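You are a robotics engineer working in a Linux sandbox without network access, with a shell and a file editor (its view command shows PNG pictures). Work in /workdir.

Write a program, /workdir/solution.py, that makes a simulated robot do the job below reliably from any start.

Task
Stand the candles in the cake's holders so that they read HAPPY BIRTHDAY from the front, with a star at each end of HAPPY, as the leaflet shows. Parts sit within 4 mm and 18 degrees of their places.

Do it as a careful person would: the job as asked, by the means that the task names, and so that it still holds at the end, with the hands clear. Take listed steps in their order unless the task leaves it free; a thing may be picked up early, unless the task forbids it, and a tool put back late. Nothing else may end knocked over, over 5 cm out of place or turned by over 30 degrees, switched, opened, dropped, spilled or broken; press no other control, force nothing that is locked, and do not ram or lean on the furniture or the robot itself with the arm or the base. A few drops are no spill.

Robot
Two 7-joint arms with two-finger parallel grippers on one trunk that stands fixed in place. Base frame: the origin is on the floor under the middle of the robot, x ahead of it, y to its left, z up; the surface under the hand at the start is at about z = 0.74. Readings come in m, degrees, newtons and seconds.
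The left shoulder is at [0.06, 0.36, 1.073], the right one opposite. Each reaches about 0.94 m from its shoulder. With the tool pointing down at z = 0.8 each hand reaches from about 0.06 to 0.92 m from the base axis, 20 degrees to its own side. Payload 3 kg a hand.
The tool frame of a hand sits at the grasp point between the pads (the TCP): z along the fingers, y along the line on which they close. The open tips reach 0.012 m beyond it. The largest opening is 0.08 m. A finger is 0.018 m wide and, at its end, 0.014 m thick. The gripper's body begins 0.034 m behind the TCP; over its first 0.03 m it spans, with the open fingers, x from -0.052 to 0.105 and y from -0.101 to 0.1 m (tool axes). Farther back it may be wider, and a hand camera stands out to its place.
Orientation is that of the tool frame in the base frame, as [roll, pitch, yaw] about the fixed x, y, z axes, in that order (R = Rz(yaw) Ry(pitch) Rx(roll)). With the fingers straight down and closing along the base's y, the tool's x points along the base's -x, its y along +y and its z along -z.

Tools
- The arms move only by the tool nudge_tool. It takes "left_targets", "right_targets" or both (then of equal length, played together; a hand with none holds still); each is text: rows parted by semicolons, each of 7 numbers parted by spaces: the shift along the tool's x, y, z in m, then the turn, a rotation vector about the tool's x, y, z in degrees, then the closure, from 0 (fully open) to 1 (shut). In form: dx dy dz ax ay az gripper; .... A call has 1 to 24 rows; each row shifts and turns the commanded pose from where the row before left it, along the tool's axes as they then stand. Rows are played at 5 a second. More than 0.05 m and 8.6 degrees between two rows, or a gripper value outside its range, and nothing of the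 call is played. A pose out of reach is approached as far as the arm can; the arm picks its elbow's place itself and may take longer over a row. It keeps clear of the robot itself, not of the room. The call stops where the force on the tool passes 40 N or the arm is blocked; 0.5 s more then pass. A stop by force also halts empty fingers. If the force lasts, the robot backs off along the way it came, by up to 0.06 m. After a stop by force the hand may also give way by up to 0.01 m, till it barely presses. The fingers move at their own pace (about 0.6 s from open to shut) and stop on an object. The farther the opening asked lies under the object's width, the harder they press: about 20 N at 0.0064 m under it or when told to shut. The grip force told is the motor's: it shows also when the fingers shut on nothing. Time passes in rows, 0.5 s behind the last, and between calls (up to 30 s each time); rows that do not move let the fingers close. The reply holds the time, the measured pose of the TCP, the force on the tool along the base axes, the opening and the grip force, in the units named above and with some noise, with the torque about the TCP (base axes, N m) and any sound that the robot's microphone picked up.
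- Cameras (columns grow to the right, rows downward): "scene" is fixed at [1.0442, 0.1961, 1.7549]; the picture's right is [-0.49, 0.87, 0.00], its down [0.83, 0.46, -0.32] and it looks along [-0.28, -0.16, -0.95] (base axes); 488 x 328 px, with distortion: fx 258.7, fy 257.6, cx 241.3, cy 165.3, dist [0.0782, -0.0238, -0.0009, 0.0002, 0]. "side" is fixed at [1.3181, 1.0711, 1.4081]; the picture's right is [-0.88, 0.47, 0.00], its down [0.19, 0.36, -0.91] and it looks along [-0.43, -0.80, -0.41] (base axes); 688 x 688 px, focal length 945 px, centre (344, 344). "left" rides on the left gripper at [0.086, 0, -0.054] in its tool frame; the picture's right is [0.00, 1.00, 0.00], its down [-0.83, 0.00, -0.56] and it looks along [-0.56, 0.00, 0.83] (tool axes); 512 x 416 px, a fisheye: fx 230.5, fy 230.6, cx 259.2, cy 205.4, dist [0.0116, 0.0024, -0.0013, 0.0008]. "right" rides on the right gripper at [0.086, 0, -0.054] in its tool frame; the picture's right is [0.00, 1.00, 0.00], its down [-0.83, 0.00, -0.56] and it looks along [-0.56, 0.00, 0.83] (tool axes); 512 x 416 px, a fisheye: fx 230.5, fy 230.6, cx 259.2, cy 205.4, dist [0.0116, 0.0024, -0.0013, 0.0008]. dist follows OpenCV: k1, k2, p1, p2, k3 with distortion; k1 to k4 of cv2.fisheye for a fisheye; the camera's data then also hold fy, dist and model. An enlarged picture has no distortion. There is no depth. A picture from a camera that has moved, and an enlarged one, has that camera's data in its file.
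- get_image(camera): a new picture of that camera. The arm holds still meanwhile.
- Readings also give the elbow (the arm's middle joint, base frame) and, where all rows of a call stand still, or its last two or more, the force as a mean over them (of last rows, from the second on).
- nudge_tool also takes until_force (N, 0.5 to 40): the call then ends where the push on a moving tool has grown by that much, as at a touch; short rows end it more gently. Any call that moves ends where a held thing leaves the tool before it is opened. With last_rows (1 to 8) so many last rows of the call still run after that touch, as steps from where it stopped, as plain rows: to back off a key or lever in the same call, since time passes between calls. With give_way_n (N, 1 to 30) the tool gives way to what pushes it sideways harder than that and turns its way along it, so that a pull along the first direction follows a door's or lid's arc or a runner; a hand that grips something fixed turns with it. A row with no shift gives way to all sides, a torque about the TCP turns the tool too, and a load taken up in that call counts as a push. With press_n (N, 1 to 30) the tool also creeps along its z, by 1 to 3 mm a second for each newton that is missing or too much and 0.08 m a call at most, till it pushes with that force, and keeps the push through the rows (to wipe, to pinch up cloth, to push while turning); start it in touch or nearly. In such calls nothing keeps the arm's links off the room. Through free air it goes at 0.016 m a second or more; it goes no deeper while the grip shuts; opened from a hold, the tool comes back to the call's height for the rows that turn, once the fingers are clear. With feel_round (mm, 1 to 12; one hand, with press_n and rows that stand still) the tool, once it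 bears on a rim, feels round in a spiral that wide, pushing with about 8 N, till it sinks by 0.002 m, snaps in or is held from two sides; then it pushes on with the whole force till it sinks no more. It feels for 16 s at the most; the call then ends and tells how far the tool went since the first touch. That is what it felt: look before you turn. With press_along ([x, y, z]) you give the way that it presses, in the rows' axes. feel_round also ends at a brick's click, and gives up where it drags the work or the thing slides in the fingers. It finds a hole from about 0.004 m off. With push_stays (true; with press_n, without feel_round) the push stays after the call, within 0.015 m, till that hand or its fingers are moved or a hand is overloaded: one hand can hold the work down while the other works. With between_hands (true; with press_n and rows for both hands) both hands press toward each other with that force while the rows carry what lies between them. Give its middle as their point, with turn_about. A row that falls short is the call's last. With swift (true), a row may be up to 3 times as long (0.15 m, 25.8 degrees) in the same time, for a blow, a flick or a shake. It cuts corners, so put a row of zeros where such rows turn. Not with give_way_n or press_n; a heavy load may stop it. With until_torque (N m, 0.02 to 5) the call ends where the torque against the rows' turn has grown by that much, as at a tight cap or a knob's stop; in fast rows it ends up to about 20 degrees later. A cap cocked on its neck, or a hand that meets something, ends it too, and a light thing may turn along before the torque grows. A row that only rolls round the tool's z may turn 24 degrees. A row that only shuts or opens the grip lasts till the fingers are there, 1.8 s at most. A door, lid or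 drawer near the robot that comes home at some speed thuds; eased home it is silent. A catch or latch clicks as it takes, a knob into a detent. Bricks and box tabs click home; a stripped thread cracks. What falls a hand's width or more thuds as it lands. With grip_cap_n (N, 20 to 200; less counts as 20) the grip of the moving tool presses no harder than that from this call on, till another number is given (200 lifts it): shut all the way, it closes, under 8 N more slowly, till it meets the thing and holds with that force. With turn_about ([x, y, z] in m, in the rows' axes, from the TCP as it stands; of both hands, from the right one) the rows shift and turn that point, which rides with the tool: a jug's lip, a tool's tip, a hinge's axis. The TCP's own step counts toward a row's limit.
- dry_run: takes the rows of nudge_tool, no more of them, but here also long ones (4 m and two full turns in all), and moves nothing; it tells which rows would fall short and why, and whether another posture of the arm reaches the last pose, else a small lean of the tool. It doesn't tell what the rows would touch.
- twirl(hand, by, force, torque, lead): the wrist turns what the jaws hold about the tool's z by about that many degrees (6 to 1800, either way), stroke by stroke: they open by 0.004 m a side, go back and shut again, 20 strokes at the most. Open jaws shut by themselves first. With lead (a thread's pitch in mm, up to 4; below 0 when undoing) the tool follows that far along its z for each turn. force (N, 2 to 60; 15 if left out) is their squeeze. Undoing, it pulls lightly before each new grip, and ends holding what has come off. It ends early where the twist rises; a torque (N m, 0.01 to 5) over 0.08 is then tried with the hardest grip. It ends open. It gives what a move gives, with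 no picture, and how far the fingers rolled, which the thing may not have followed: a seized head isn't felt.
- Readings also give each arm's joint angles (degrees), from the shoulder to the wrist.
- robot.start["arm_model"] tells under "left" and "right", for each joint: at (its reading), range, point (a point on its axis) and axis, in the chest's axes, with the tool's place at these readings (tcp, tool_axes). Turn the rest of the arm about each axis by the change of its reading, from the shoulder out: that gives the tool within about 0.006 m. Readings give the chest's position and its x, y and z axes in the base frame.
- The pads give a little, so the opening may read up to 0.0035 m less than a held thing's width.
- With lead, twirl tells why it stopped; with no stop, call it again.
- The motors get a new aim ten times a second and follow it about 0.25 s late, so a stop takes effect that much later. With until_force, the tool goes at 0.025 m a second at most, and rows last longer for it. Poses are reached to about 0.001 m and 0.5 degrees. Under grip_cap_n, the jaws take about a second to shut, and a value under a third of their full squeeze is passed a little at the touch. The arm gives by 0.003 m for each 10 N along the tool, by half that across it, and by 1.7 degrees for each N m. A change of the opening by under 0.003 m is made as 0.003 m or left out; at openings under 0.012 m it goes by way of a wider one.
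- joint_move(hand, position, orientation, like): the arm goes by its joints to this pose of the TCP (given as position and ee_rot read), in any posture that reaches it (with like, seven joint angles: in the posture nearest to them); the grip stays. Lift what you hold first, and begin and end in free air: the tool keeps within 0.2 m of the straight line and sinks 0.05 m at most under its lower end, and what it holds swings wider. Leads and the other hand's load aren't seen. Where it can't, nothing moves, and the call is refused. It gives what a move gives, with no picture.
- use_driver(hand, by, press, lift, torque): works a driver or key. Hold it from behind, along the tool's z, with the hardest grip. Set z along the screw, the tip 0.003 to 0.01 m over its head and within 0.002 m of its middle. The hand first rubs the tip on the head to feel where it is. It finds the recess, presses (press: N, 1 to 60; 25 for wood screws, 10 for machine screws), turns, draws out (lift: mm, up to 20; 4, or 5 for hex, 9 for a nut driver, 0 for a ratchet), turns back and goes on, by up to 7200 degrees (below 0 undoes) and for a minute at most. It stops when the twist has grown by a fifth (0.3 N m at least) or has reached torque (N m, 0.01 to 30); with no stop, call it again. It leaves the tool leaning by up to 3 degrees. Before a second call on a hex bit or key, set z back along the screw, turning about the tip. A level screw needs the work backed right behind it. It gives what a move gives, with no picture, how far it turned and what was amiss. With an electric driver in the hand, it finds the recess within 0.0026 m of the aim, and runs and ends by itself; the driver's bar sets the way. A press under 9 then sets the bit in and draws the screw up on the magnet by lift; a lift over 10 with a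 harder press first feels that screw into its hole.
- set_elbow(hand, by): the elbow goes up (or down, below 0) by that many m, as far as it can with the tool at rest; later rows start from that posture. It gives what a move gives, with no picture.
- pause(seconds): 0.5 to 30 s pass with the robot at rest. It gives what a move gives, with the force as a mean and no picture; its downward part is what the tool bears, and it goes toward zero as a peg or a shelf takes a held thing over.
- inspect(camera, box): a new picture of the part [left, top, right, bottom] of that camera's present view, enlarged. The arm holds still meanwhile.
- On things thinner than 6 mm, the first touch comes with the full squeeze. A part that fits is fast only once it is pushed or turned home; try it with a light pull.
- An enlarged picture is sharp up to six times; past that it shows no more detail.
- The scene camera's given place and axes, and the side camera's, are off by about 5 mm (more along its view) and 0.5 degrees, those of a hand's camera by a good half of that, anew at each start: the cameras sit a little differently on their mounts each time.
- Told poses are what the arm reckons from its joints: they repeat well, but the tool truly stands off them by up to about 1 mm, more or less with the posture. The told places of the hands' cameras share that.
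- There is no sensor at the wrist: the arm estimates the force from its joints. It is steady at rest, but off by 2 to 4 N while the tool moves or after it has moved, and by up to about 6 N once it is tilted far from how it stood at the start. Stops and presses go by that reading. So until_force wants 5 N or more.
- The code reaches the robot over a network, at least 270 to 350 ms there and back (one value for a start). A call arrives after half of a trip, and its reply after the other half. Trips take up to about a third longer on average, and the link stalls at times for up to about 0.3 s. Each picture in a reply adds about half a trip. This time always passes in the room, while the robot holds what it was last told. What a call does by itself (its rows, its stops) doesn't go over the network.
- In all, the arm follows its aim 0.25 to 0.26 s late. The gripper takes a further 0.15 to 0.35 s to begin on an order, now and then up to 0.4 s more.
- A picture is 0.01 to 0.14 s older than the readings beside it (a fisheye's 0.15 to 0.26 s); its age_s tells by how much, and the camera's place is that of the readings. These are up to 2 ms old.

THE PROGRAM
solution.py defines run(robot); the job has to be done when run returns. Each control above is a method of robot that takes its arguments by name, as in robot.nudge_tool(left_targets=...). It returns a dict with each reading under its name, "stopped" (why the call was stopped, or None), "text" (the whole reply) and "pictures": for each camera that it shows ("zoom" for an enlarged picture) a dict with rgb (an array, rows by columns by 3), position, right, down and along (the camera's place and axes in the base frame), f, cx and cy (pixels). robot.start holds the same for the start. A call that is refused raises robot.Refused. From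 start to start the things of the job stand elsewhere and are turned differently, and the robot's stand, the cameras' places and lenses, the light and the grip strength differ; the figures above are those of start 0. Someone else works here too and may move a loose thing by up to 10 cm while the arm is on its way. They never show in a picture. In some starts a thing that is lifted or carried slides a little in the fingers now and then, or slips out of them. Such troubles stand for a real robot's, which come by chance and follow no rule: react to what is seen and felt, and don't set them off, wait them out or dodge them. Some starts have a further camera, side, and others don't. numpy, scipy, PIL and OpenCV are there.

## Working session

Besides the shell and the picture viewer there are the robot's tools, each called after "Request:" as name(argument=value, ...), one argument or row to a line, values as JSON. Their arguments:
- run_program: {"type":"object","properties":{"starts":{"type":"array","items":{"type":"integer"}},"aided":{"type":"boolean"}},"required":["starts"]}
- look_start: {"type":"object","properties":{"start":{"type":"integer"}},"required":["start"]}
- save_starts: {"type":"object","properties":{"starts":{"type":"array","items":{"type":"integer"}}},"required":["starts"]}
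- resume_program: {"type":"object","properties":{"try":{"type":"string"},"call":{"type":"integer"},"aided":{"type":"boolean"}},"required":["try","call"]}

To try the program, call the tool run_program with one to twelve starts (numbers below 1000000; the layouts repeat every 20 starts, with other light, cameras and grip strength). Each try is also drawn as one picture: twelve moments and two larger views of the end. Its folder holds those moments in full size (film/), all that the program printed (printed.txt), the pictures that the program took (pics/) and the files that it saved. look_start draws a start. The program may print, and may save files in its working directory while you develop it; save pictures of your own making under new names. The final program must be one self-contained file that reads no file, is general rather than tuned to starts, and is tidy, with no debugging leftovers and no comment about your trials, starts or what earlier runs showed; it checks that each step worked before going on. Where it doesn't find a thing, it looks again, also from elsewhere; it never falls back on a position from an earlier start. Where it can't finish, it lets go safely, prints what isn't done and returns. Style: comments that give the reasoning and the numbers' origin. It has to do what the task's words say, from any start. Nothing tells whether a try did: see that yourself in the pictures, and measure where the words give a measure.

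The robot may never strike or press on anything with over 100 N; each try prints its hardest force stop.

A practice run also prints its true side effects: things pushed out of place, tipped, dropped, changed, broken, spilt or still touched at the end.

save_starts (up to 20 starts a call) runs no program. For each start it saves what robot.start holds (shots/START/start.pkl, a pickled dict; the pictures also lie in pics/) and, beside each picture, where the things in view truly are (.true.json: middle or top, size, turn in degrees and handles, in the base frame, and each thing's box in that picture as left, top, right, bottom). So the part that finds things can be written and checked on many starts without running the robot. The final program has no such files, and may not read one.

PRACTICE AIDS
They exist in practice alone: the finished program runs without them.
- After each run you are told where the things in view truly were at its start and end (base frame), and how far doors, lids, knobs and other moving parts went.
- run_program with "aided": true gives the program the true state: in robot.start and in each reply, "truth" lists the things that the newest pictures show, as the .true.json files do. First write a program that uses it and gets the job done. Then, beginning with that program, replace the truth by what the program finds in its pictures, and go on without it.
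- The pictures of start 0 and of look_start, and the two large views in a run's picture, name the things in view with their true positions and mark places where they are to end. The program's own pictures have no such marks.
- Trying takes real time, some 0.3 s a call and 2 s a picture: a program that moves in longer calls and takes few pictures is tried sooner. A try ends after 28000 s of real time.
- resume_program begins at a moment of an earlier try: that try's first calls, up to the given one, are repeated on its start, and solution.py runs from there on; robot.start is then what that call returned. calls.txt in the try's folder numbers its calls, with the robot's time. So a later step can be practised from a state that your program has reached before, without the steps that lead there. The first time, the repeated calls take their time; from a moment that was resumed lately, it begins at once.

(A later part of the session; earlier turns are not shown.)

View /workdir/my/scenes.png

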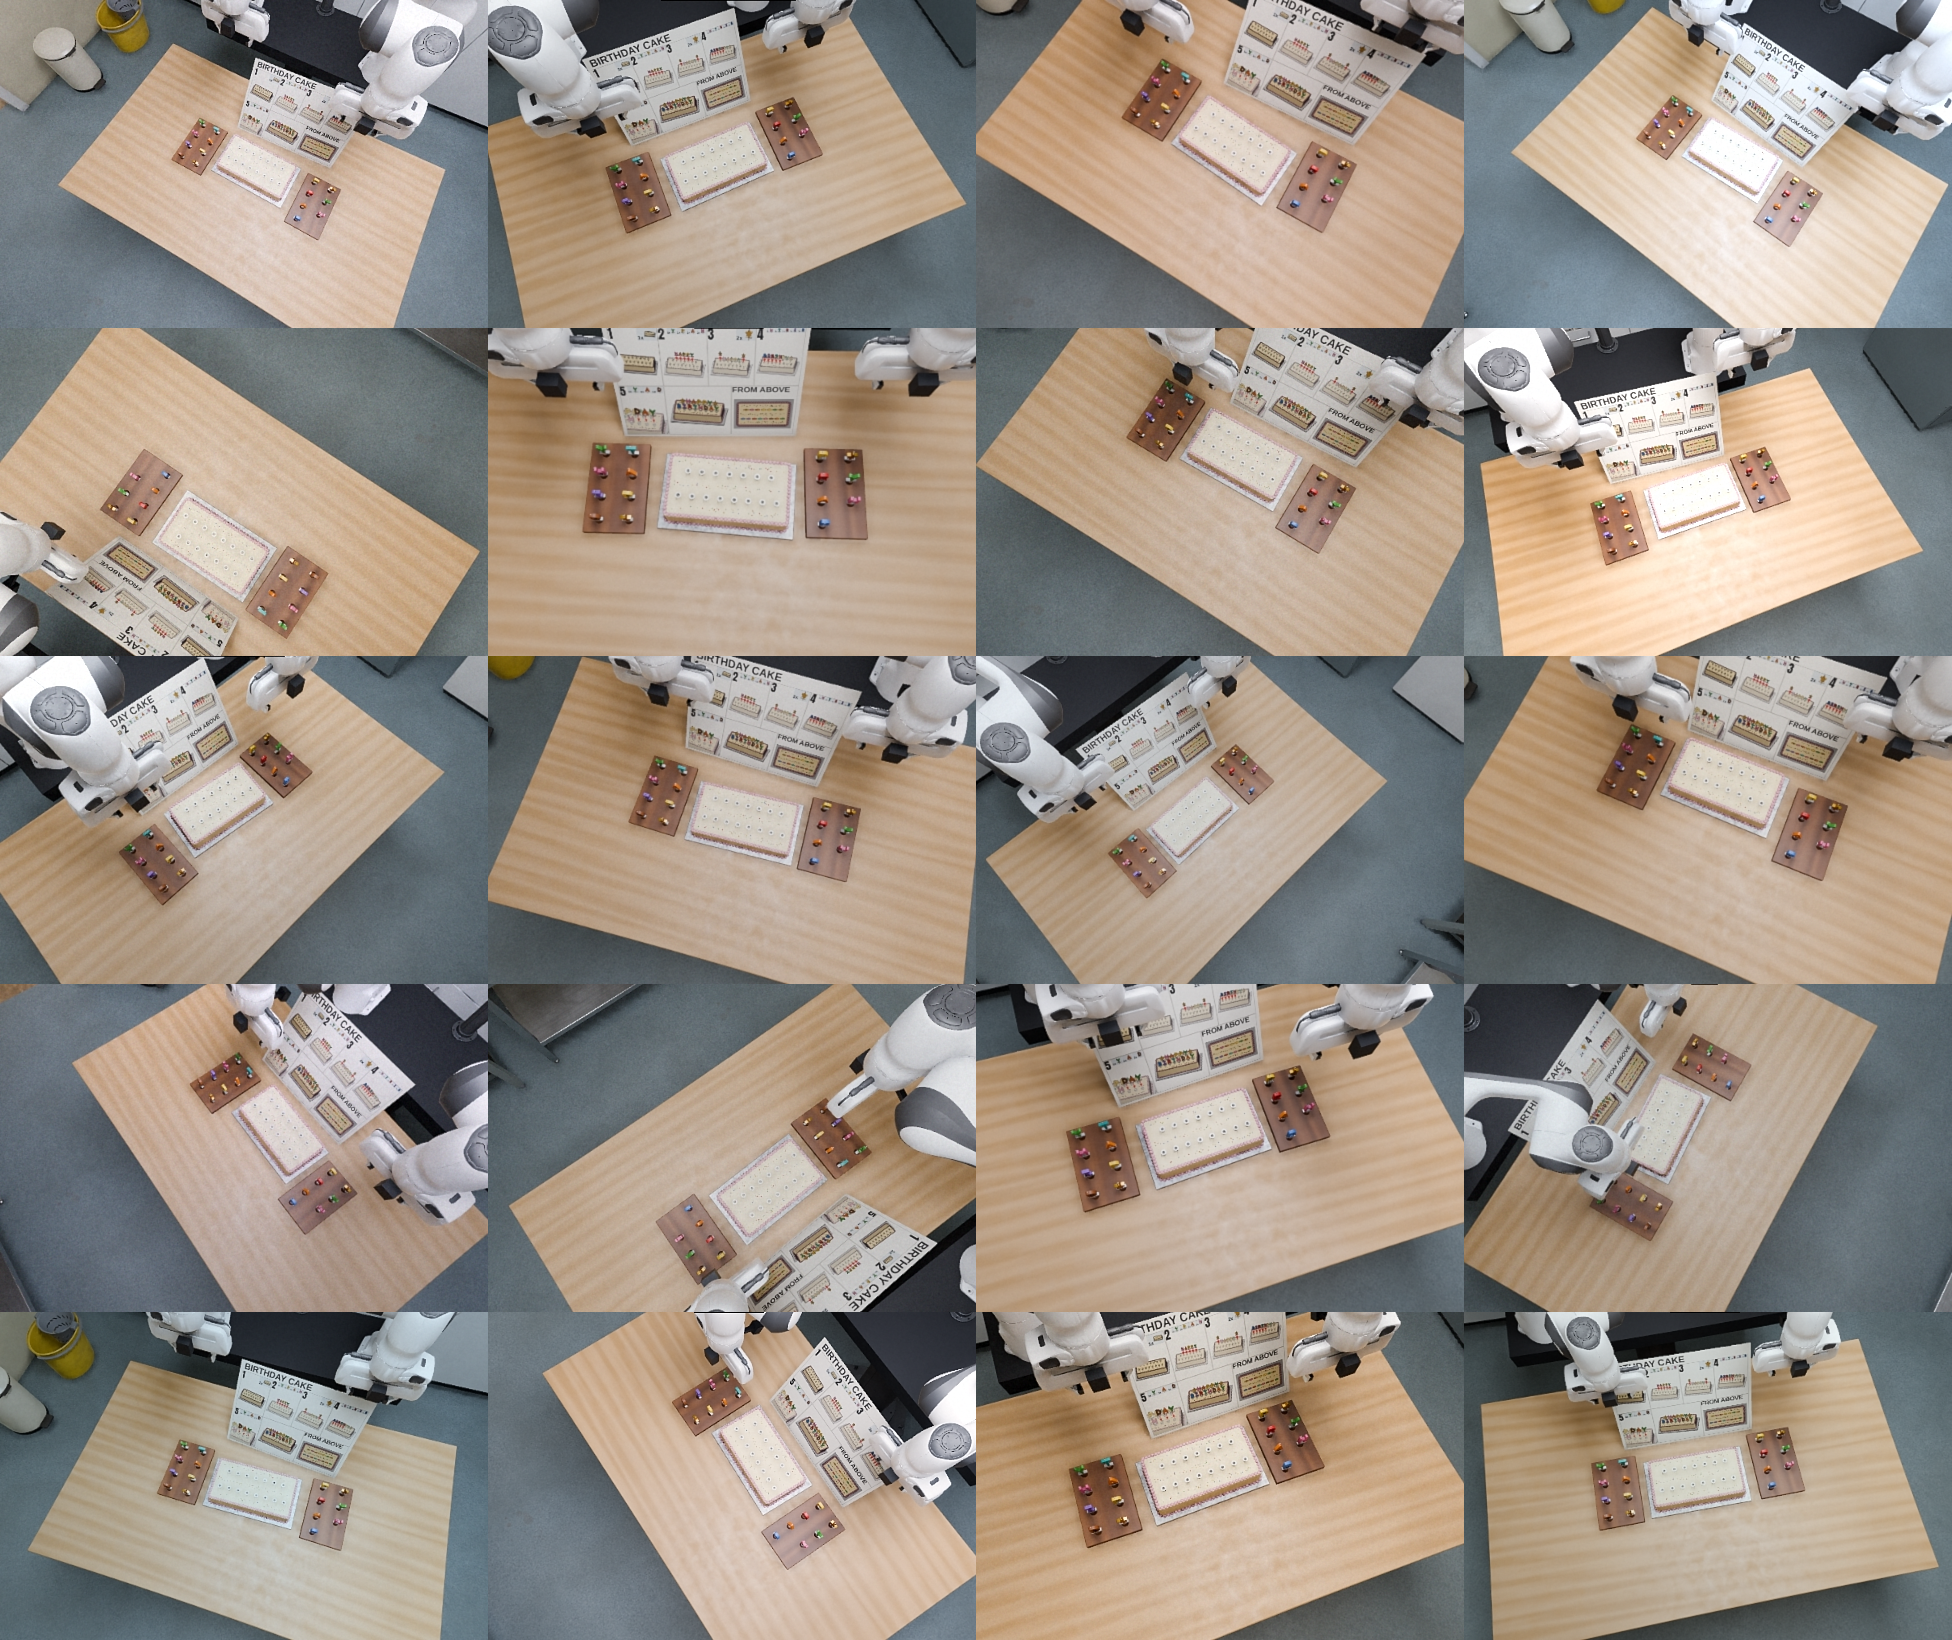

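View /workdir/my/side0.png

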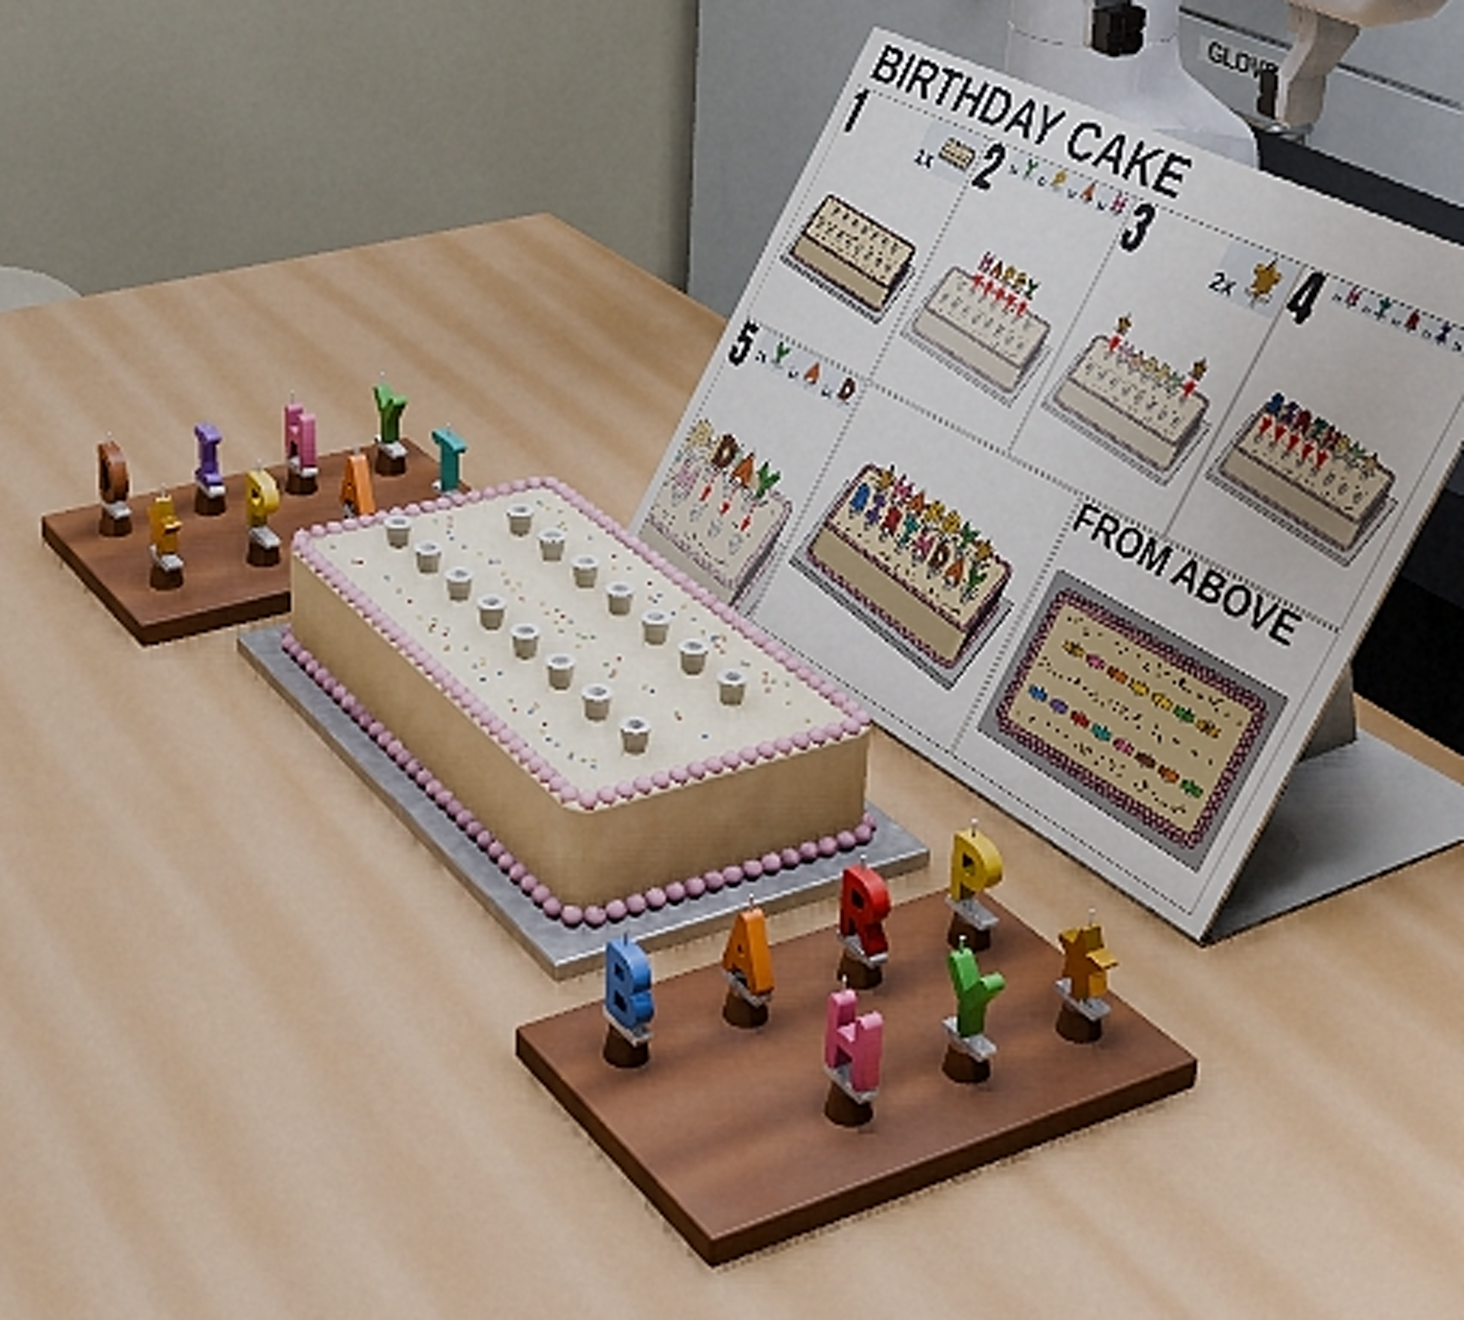

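```bash
cd /workdir; cat > solution.py <<'EOF'
import numpy as np, pickle
def run(robot):
    out=[]
    for cam,box in [('side',[420,200,688,520]),('side',[440,220,560,340]),('side',[540,240,688,388]),('side',[410,300,550,440]),('side',[510,360,650,500]),
                    ('side',[390,470,505,585]),('side',[470,465,585,580]),('side',[320,355,460,495]),('side',[225,310,365,420])]:
        r=robot.inspect(camera=cam,box=box)
        p=r['pictures']['zoom']
        print(cam,box,{k:(v if k!='rgb' else v.shape) for k,v in p.items()}, list(r['pictures']))
    print(r['text'])
    print([m for m in dir(robot) if not m.startswith('_')])
EOF
```

```text
(no output)
```

Request:
run_program(
  starts=[0],
  aided=true,
)

```text
start 0: the program ran to its end; ended at 5 s after 9 calls; force stops 0; side effects: none; picture: runs/002_start0/film.png
truly, at the start (base frame, m): birthday cake middle [0.738, 0.096, 0.779], turned 90.0 degrees; star candle middle [0.679, 0.39, 0.778], turned 90.0 degrees; letter h candle middle [0.733, -0.19, 0.778], turned 90.0 degrees; letter a candle middle [0.787, 0.322, 0.778], turned 90.0 degrees; letter p candle middle [0.787, -0.122, 0.778], turned 90.0 degrees; letter p candle middle [0.679, 0.322, 0.778], turned 90.0 degrees; letter y candle middle [0.679, -0.19, 0.778], turned 90.0 degrees; star candle middle [0.841, -0.122, 0.778], turned 90.0 degrees; letter b candle middle [0.841, 0.322, 0.778], turned 90.0 degrees; letter i candle middle [0.787, -0.19, 0.778], turned 90.0 degrees; letter r candle middle [0.733, 0.322, 0.778], turned 90.0 degrees; letter t candle middle [0.679, -0.122, 0.778], turned 90.0 degrees; letter h candle middle [0.787, 0.39, 0.778], turned 90.0 degrees; letter d candle middle [0.841,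 -0.19, 0.778], turned 90.0 degrees; letter a candle middle [0.733, -0.122, 0.778], turned 90.0 degrees; letter y candle middle [0.733, 0.39, 0.778], turned 90.0 degrees
truly, at the end (base frame, m): birthday cake middle [0.738, 0.096, 0.779], turned 90.0 degrees; star candle middle [0.679, 0.39, 0.778], turned 90.0 degrees; letter h candle middle [0.733, -0.19, 0.778], turned 90.0 degrees; letter a candle middle [0.787, 0.322, 0.778], turned 90.0 degrees; letter p candle middle [0.787, -0.122, 0.778], turned 90.0 degrees; letter p candle middle [0.679, 0.322, 0.778], turned 90.0 degrees; letter y candle middle [0.679, -0.19, 0.778], turned 90.0 degrees; star candle middle [0.841, -0.122, 0.778], turned 90.0 degrees; letter b candle middle [0.841, 0.322, 0.778], turned 90.0 degrees; letter i candle middle [0.787, -0.19, 0.778], turned 90.0 degrees; letter r candle middle [0.733, 0.322, 0.778], turned 90.0 degrees; letter t candle middle [0.679, -0.122, 0.778], turned 90.0 degrees; letter h candle middle [0.787, 0.39, 0.778], turned 90.0 degrees; letter d candle middle [0.841, -0.19, 0.778], turned 90.0 degrees; letter a candle middle [0.733, -0.122, 0.778], turned 90.0 degrees; letter y candle middle [0.733, 0.39, 0.778], turned 90.0 degrees
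]), 'f': 2032.0, 'cx': -51.6, 'cy': 309.6, 'age_s': 0.087, 'rgb': (688, 688, 3)} ['zoom']
side [440, 220, 560, 340] {'position': array([1.3181, 1.0711, 1.4081]), 'right': array([-0.882 ,  0.4713,  0.    ]), 'down': array([ 0.1931,  0.3613, -0.9122]), 'along': array([-0.4299, -0.8046, -0.4097]), 'f': 5418.8, 'cx': -550.4, 'cy': 710.9, 'age_s': 0.111, 'rgb': (688, 688, 3)} ['zoom']
side [540, 240, 688, 388] {'position': array([1.3181, 1.0711, 1.4081]), 'right': array([-0.882 ,  0.4713,  0.    ]), 'down': array([ 0.1931,  0.3613, -0.9122]), 'along': array([-0.4299, -0.8046, -0.4097]), 'f': 4393.6, 'cx': -911.1, 'cy': 483.5, 'age_s': 0.106, 'rgb': (688, 688, 3)} ['zoom']
side [410, 300, 550, 440] {'position': array([1.3181, 1.0711, 1.4081]), 'right': array([-0.882 ,  0.4713,  0.    ]), 'down': array([ 0.1931,  0.3613, -0.9122]), 'along': array([-0.4299, -0.8046, -0.4097]), 'f': 4644.6, 'cx': -324.3, 'cy': 216.2, 'age_s': 0.094, 'rgb': (688, 688, 3)} ['zoom']
side [510, 360, 650, 500] {'position': array([1.3181, 1.0711, 1.4081]), 'right': array([-0.882 ,  0.4713,  0.    ]), 'down': array([ 0.1931,  0.3613, -0.9122]), 'along': array([-0.4299, -0.8046, -0.4097]), 'f': 4644.6, 'cx': -815.8, 'cy': -78.6, 'age_s': 0.081, 'rgb': (688, 688, 3)} ['zoom']
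side [390, 470, 505, 585] {'position': array([1.3181, 1.0711, 1.4081]), 'right': array([-0.882 ,  0.4713,  0.    ]), 'down': array([ 0.1931,  0.3613, -0.9122]), 'along': array([-0.4299, -0.8046, -0.4097]), 'f': 5654.4, 'cx': -275.2, 'cy': -753.8, 'age_s': 0.106, 'rgb': (688, 688, 3)} ['zoom']
side [470, 465, 585, 580] {'position': array([1.3181, 1.0711, 1.4081]), 'right': array([-0.882 ,  0.4713,  0.    ]), 'down': array([ 0.1931,  0.3613, -0.9122]), 'along': array([-0.4299, -0.8046, -0.4097]), 'f': 5654.4, 'cx': -753.8, 'cy': -723.9, 'age_s': 0.081, 'rgb': (688, 688, 3)} ['zoom']
side [320, 355, 460, 495] {'position': array([1.3181, 1.0711, 1.4081]), 'right': array([-0.882 ,  0.4713,  0.    ]), 'down': array([ 0.1931,  0.3613, -0.9122]), 'along': array([-0.4299, -0.8046, -0.4097]), 'f': 4644.6, 'cx': 117.9, 'cy': -54.1, 'age_s': 0.085, 'rgb': (688, 688, 3)} ['zoom']
side [225, 310, 365, 420] {'position': array([1.3181, 1.0711, 1.4081]), 'right': array([-0.882 ,  0.4713,  0.    ]), 'down': array([ 0.1931,  0.3613, -0.9122]), 'along': array([-0.4299, -0.8046, -0.4097]), 'f': 4644.6, 'cx': 584.8, 'cy': 240.8, 'age_s': 0.07, 'rgb': (688, 688, 3)} ['zoom']
4.91 times; it has an f, cx and cy of its own
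['Refused', 'start']
```

```bash
cd /workdir; ls runs/002_start0 runs/002_start0/*/; cat runs/002_start0/calls.txt; cat runs/002_start0/printed.txt | tail -30; python3 -c "
import cv2,glob,numpy as np
fs=sorted(glob.glob('runs/002_start0/pics/*zoom*.png'))
ims=[cv2.imread(f) for f in fs]
cv2.imwrite('my/a.png',np.vstack([np.hstack(ims[1:3]),np.hstack(ims[3:5])]))
cv2.imwrite('my/b.png',np.vstack([np.hstack(ims[5:7]),np.hstack(ims[7:9])]))
"
```

```text
runs/002_start0:
calls.txt
film
film.png
pics
printed.txt
solution.py

runs/002_start0/film/:
00_0s.png
01_0s.png
02_0s.png
03_0s.png
04_0s.png
05_0s.png
06_5s.png
07_5s.png
08_5s.png
09_5s.png
10_5s.png
11_5s.png

runs/002_start0/pics/:
000_left.json
000_left.png
000_right.json
000_right.png
000_scene.json
000_scene.png
000_side.json
000_side.png
001_zoom.json
001_zoom.png
002_zoom.json
002_zoom.png
003_zoom.json
003_zoom.png
004_zoom.json
004_zoom.png
005_zoom.json
005_zoom.png
006_zoom.json
006_zoom.png
007_zoom.json
007_zoom.png
008_zoom.json
008_zoom.png
009_zoom.json
009_zoom.png
1 0.2 s inspect
2 0.8 s inspect
3 1.3 s inspect
4 1.9 s inspect
5 2.5 s inspect
6 3.0 s inspect
7 3.5 s inspect
8 4.1 s inspect
9 4.6 s inspect
side [420, 200, 688, 520] {'position': array([1.3181, 1.0711, 1.4081]), 'right': array([-0.882 ,  0.4713,  0.    ]), 'down': array([ 0.1931,  0.3613, -0.9122]), 'along': array([-0.4299, -0.8046, -0.4097]), 'f': 2032.0, 'cx': -51.6, 'cy': 309.6, 'age_s': 0.087, 'rgb': (688, 688, 3)} ['zoom']
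side [440, 220, 560, 340] {'position': array([1.3181, 1.0711, 1.4081]), 'right': array([-0.882 ,  0.4713,  0.    ]), 'down': array([ 0.1931,  0.3613, -0.9122]), 'along': array([-0.4299, -0.8046, -0.4097]), 'f': 5418.8, 'cx': -550.4, 'cy': 710.9, 'age_s': 0.111, 'rgb': (688, 688, 3)} ['zoom']
side [540, 240, 688, 388] {'position': array([1.3181, 1.0711, 1.4081]), 'right': array([-0.882 ,  0.4713,  0.    ]), 'down': array([ 0.1931,  0.3613, -0.9122]), 'along': array([-0.4299, -0.8046, -0.4097]), 'f': 4393.6, 'cx': -911.1, 'cy': 483.5, 'age_s': 0.106, 'rgb': (688, 688, 3)} ['zoom']
side [410, 300, 550, 440] {'position': array([1.3181, 1.0711, 1.4081]), 'right': array([-0.882 ,  0.4713,  0.    ]), 'down': array([ 0.1931,  0.3613, -0.9122]), 'along': array([-0.4299, -0.8046, -0.4097]), 'f': 4644.6, 'cx': -324.3, 'cy': 216.2, 'age_s': 0.094, 'rgb': (688, 688, 3)} ['zoom']
side [510, 360, 650, 500] {'position': array([1.3181, 1.0711, 1.4081]), 'right': array([-0.882 ,  0.4713,  0.    ]), 'down': array([ 0.1931,  0.3613, -0.9122]), 'along': array([-0.4299, -0.8046, -0.4097]), 'f': 4644.6, 'cx': -815.8, 'cy': -78.6, 'age_s': 0.081, 'rgb': (688, 688, 3)} ['zoom']
side [390, 470, 505, 585] {'position': array([1.3181, 1.0711, 1.4081]), 'right': array([-0.882 ,  0.4713,  0.    ]), 'down': array([ 0.1931,  0.3613, -0.9122]), 'along': array([-0.4299, -0.8046, -0.4097]), 'f': 5654.4, 'cx': -275.2, 'cy': -753.8, 'age_s': 0.106, 'rgb': (688, 688, 3)} ['zoom']
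side [470, 465, 585, 580] {'position': array([1.3181, 1.0711, 1.4081]), 'right': array([-0.882 ,  0.4713,  0.    ]), 'down': array([ 0.1931,  0.3613, -0.9122]), 'along': array([-0.4299, -0.8046, -0.4097]), 'f': 5654.4, 'cx': -753.8, 'cy': -723.9, 'age_s': 0.081, 'rgb': (688, 688, 3)} ['zoom']
side [320, 355, 460, 495] {'position': array([1.3181, 1.0711, 1.4081]), 'right': array([-0.882 ,  0.4713,  0.    ]), 'down': array([ 0.1931,  0.3613, -0.9122]), 'along': array([-0.4299, -0.8046, -0.4097]), 'f': 4644.6, 'cx': 117.9, 'cy': -54.1, 'age_s': 0.085, 'rgb': (688, 688, 3)} ['zoom']
side [225, 310, 365, 420] {'position': array([1.3181, 1.0711, 1.4081]), 'right': array([-0.882 ,  0.4713,  0.    ]), 'down': array([ 0.1931,  0.3613, -0.9122]), 'along': array([-0.4299, -0.8046, -0.4097]), 'f': 4644.6, 'cx': 584.8, 'cy': 240.8, 'age_s': 0.07, 'rgb': (688, 688, 3)} ['zoom']
4.91 times; it has an f, cx and cy of its own
['Refused', 'start']
```

View /workdir/my/a.png

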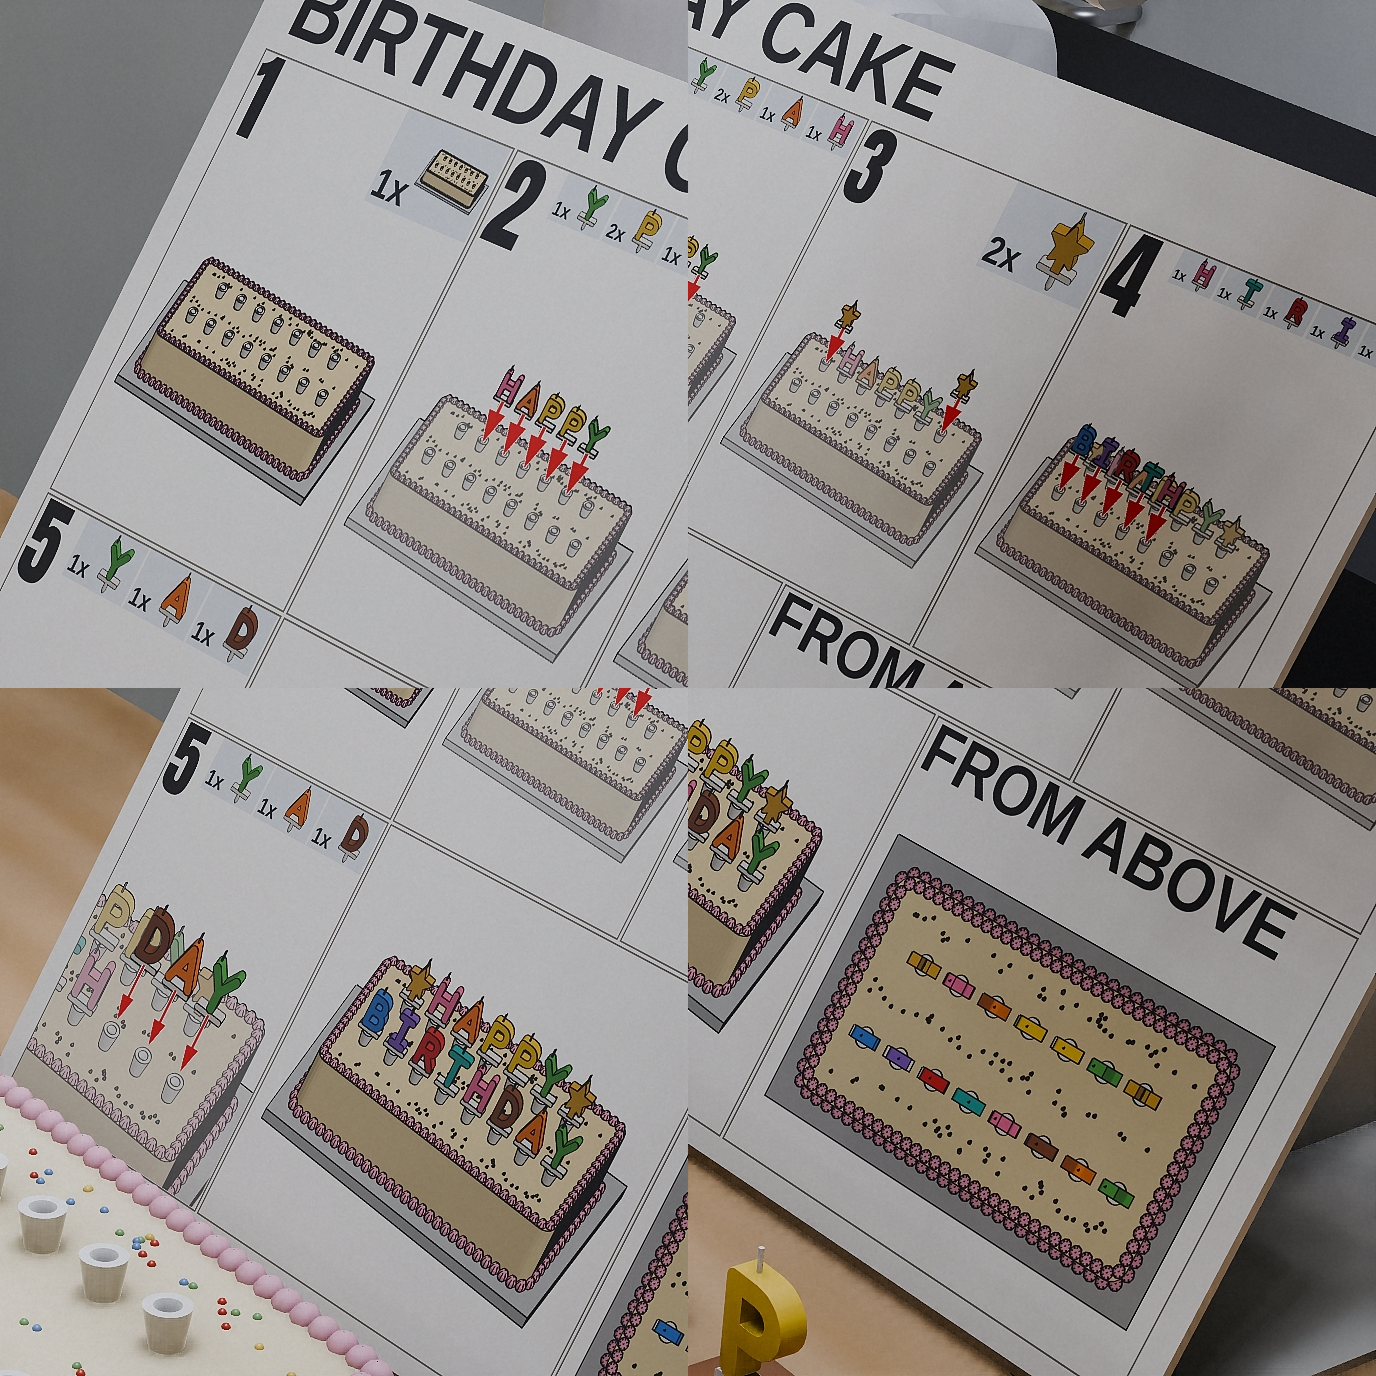

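View /workdir/my/b.png

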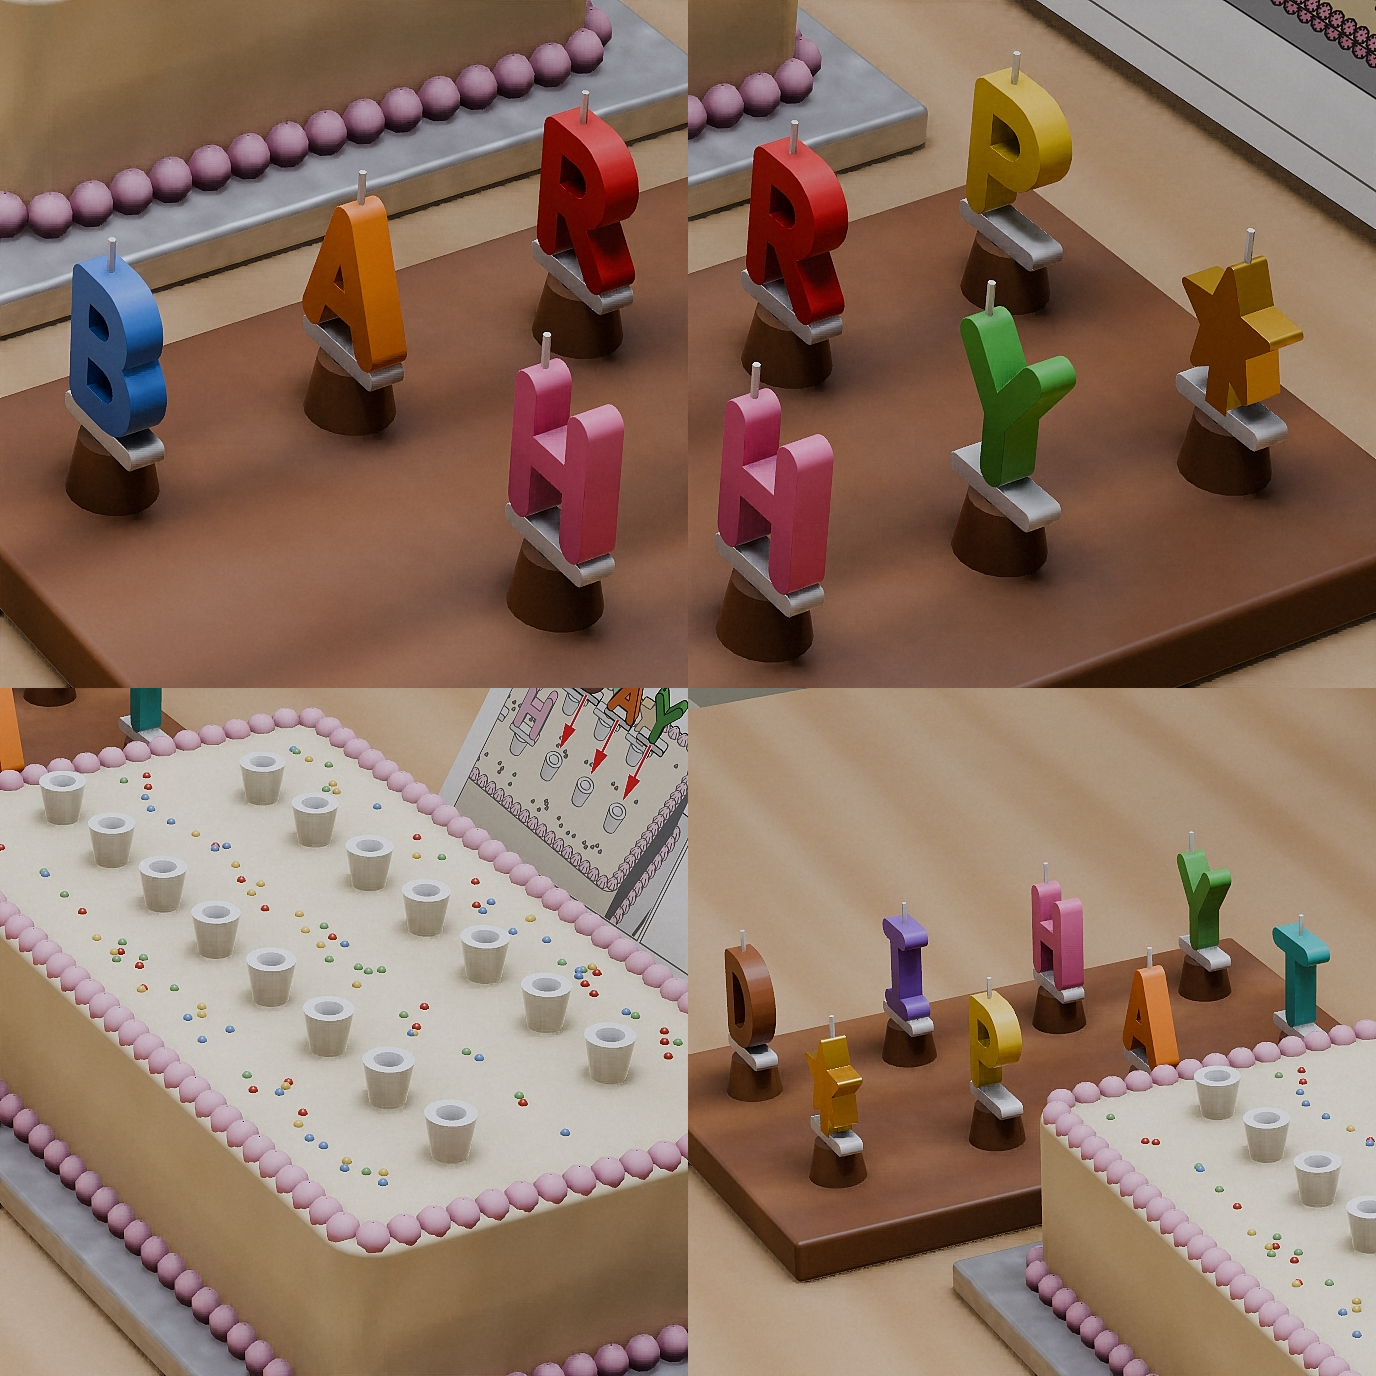

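View /workdir/runs/002_start0/film.png

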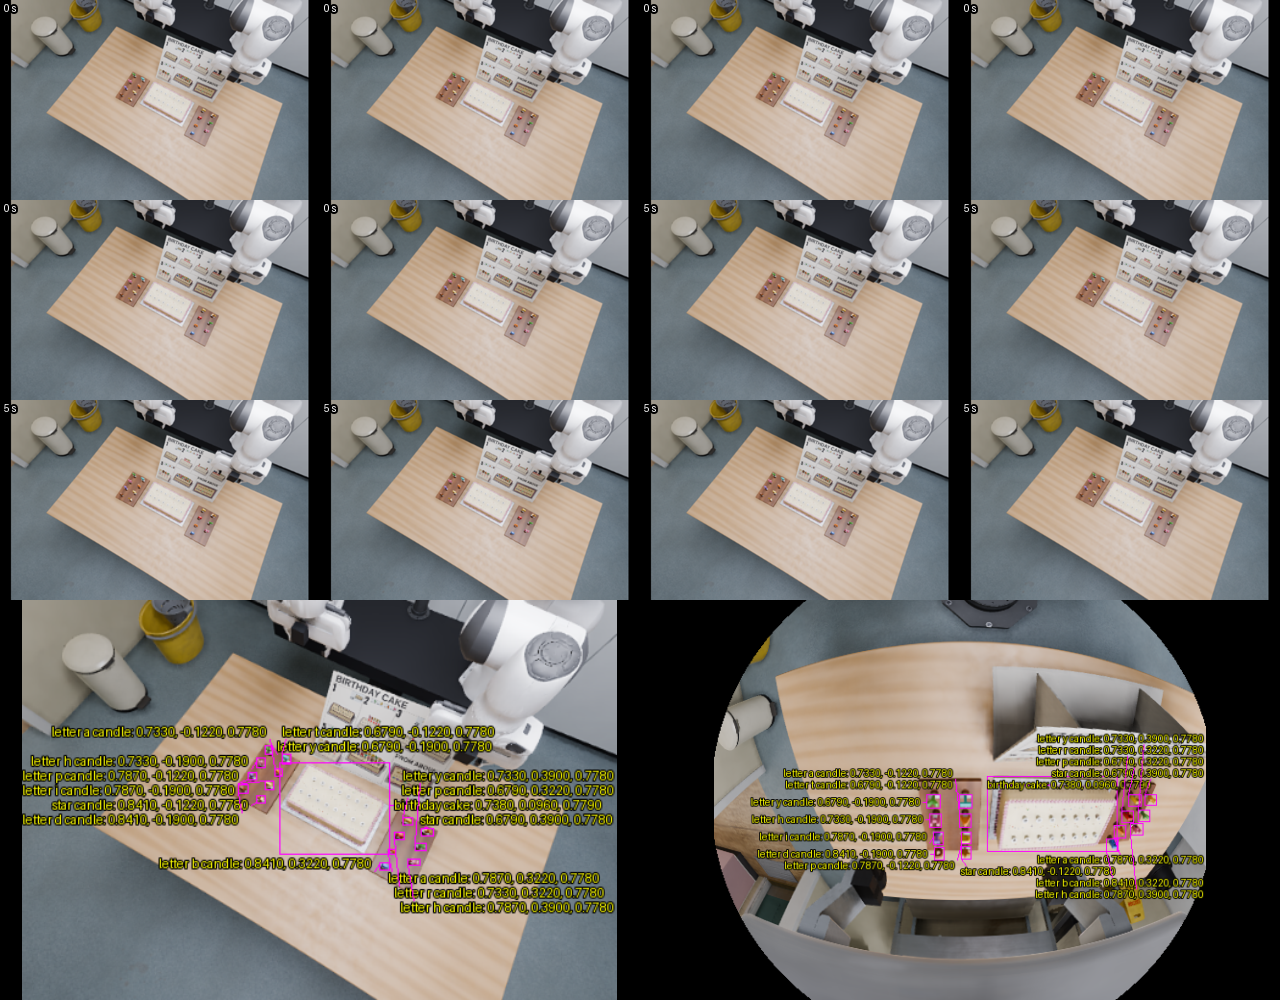

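```bash
cd /workdir; cat > util.py <<'EOF'
import numpy as np, cv2, json, pickle, glob
def load_pic(path):
    d=json.load(open(path.replace('.png','.json')))
    d={k:(np.array(v,float) if isinstance(v,list) else v) for k,v in d.items()}
    d['rgb']=cv2.imread(path)[:,:,::-1].copy()
    return d
def axes(p): return np.array([p['right'],p['down'],p['along']],float)
def K(p): return np.array([[p['f'],0,p['cx']],[0,p.get('fy',p['f']),p['cy']],[0,0,1.]])
def project(p,X):
    X=np.atleast_2d(np.array(X,float)); c=(X-p['position'])@axes(p).T
    m=p.get('model')
    if m=='fisheye':
        r=np.hypot(c[:,0],c[:,1]); th=np.arctan2(r,c[:,2]); k=p['dist']
        td=th*(1+k[0]*th**2+k[1]*th**4+k[2]*th**6+k[3]*th**8); xy=c[:,:2]*(td/np.maximum(r,1e-12))[:,None]
        return xy*[p['f'],p['fy']]+[p['cx'],p['cy']]
    d=p.get('dist',np.zeros(5))
    return cv2.projectPoints(c,np.zeros(3),np.zeros(3),K(p),np.array(d,float))[0][:,0]
def rays(p,uv):
    uv=np.atleast_2d(np.array(uv,float)); m=p.get('model')
    if m=='fisheye': xy=cv2.fisheye.undistortPoints(uv[:,None],K(p),np.array(p['dist']))[:,0]
    else: xy=cv2.undistortPoints(uv[:,None],K(p),np.array(p.get('dist',np.zeros(5)),float))[:,0]
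    d=np.c_[xy,np.ones(len(xy))]@axes(p)
    return d/np.linalg.norm(d,axis=1)[:,None]
def onz(p,uv,z):
    d=rays(p,uv); return p['position']+d*((z-p['position'][2])/d[:,2])[:,None]
def tri(obs):
    A=np.zeros((3,3));b=np.zeros(3)
    for p,uv in obs:
        d=rays(p,uv)[0];M=np.eye(3)-np.outer(d,d);A+=M;b+=M@p['position']
    X=np.linalg.solve(A,b)
    return X,[np.round(project(p,X)[0]-uv,1) for p,uv in obs]
def start(s): return pickle.load(open(f'/workdir/shots/{s}/start.pkl','rb'))
def truth(s):
    th={}
    for f in glob.glob(f'/workdir/shots/{s}/pics/*.true.json'):
        for t in json.load(open(f))['things']: th[(t['name'],tuple(t['centre']))]=t
    return list(th.values())
EOF
python3 -c "
from util import *
P=start(0)['pictures']
print(tri([(P['side'],[492,209]),(P['scene'],[252,58]),(P['right'],[336,132])]))
print(onz(P['side'],[[601,514]],0.742), onz(P['right'],[[291,167]],0.742))
z=load_pic('runs/002_start0/pics/008_zoom.png')
H=onz(z,[[62,92],[111,135],[162,180],[215,226],[271,273],[329,322],[388,372],[450,424],[262,74],[314,115],[369,159],[425,204],[484,251],[546,299],[609,349]],0.818)
print(H, np.linalg.norm(np.diff(H,axis=0),axis=1))
print(onz(z,[[424,424],[477,424],[435,424],[466,424]],0.818))
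ims=[]
for s in range(20):
    p=start(s)['pictures']['side']; ims.append(cv2.resize(p['rgb'][:,:,::-1],(380,380)))
cv2.imwrite('my/a.png',np.vstack([np.hstack(ims[i*5:i*5+5]) for i in range(4)]))
"
```

```text
(array([ 0.45376501, -0.07673936,  1.0042962 ]), [array([-4.8, -3. ]), array([3.1, 0.9]), array([-7.6, -4.3])])
[[0.58092395 0.3612704  0.742     ]] [[ 0.60612481 -0.06269252  0.742     ]]
[[ 0.76189821 -0.0042686   0.818     ]
 [ 0.76248298  0.02703937  0.818     ]
 [ 0.76314037  0.05852415  0.818     ]
 [ 0.76357753  0.08958247  0.818     ]
 [ 0.76357009  0.12032647  0.818     ]
 [ 0.76365138  0.15108157  0.818     ]
 [ 0.76377278  0.18120528  0.818     ]
 [ 0.7637516   0.21136381  0.818     ]
 [ 0.70482304  0.0126286   0.818     ]
 [ 0.70508759  0.04315162  0.818     ]
 [ 0.70556074  0.0745903   0.818     ]
 [ 0.70608712  0.10549021  0.818     ]
 [ 0.70649378  0.1365869   0.818     ]
 [ 0.70648481  0.16732638  0.818     ]
 [ 0.70683876  0.19789207  0.818     ]] [0.03131343 0.03149164 0.0310614  0.030744   0.0307552  0.03012396
 0.03015853 0.20728786 0.03052417 0.03144223 0.0309044  0.03109935
 0.03073948 0.03056774]
[[0.76953702 0.20827235 0.818     ]
 [0.75774367 0.21457417 0.818     ]
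 [0.76708934 0.20958027 0.818     ]
 [0.76019135 0.21326624 0.818     ]]
```

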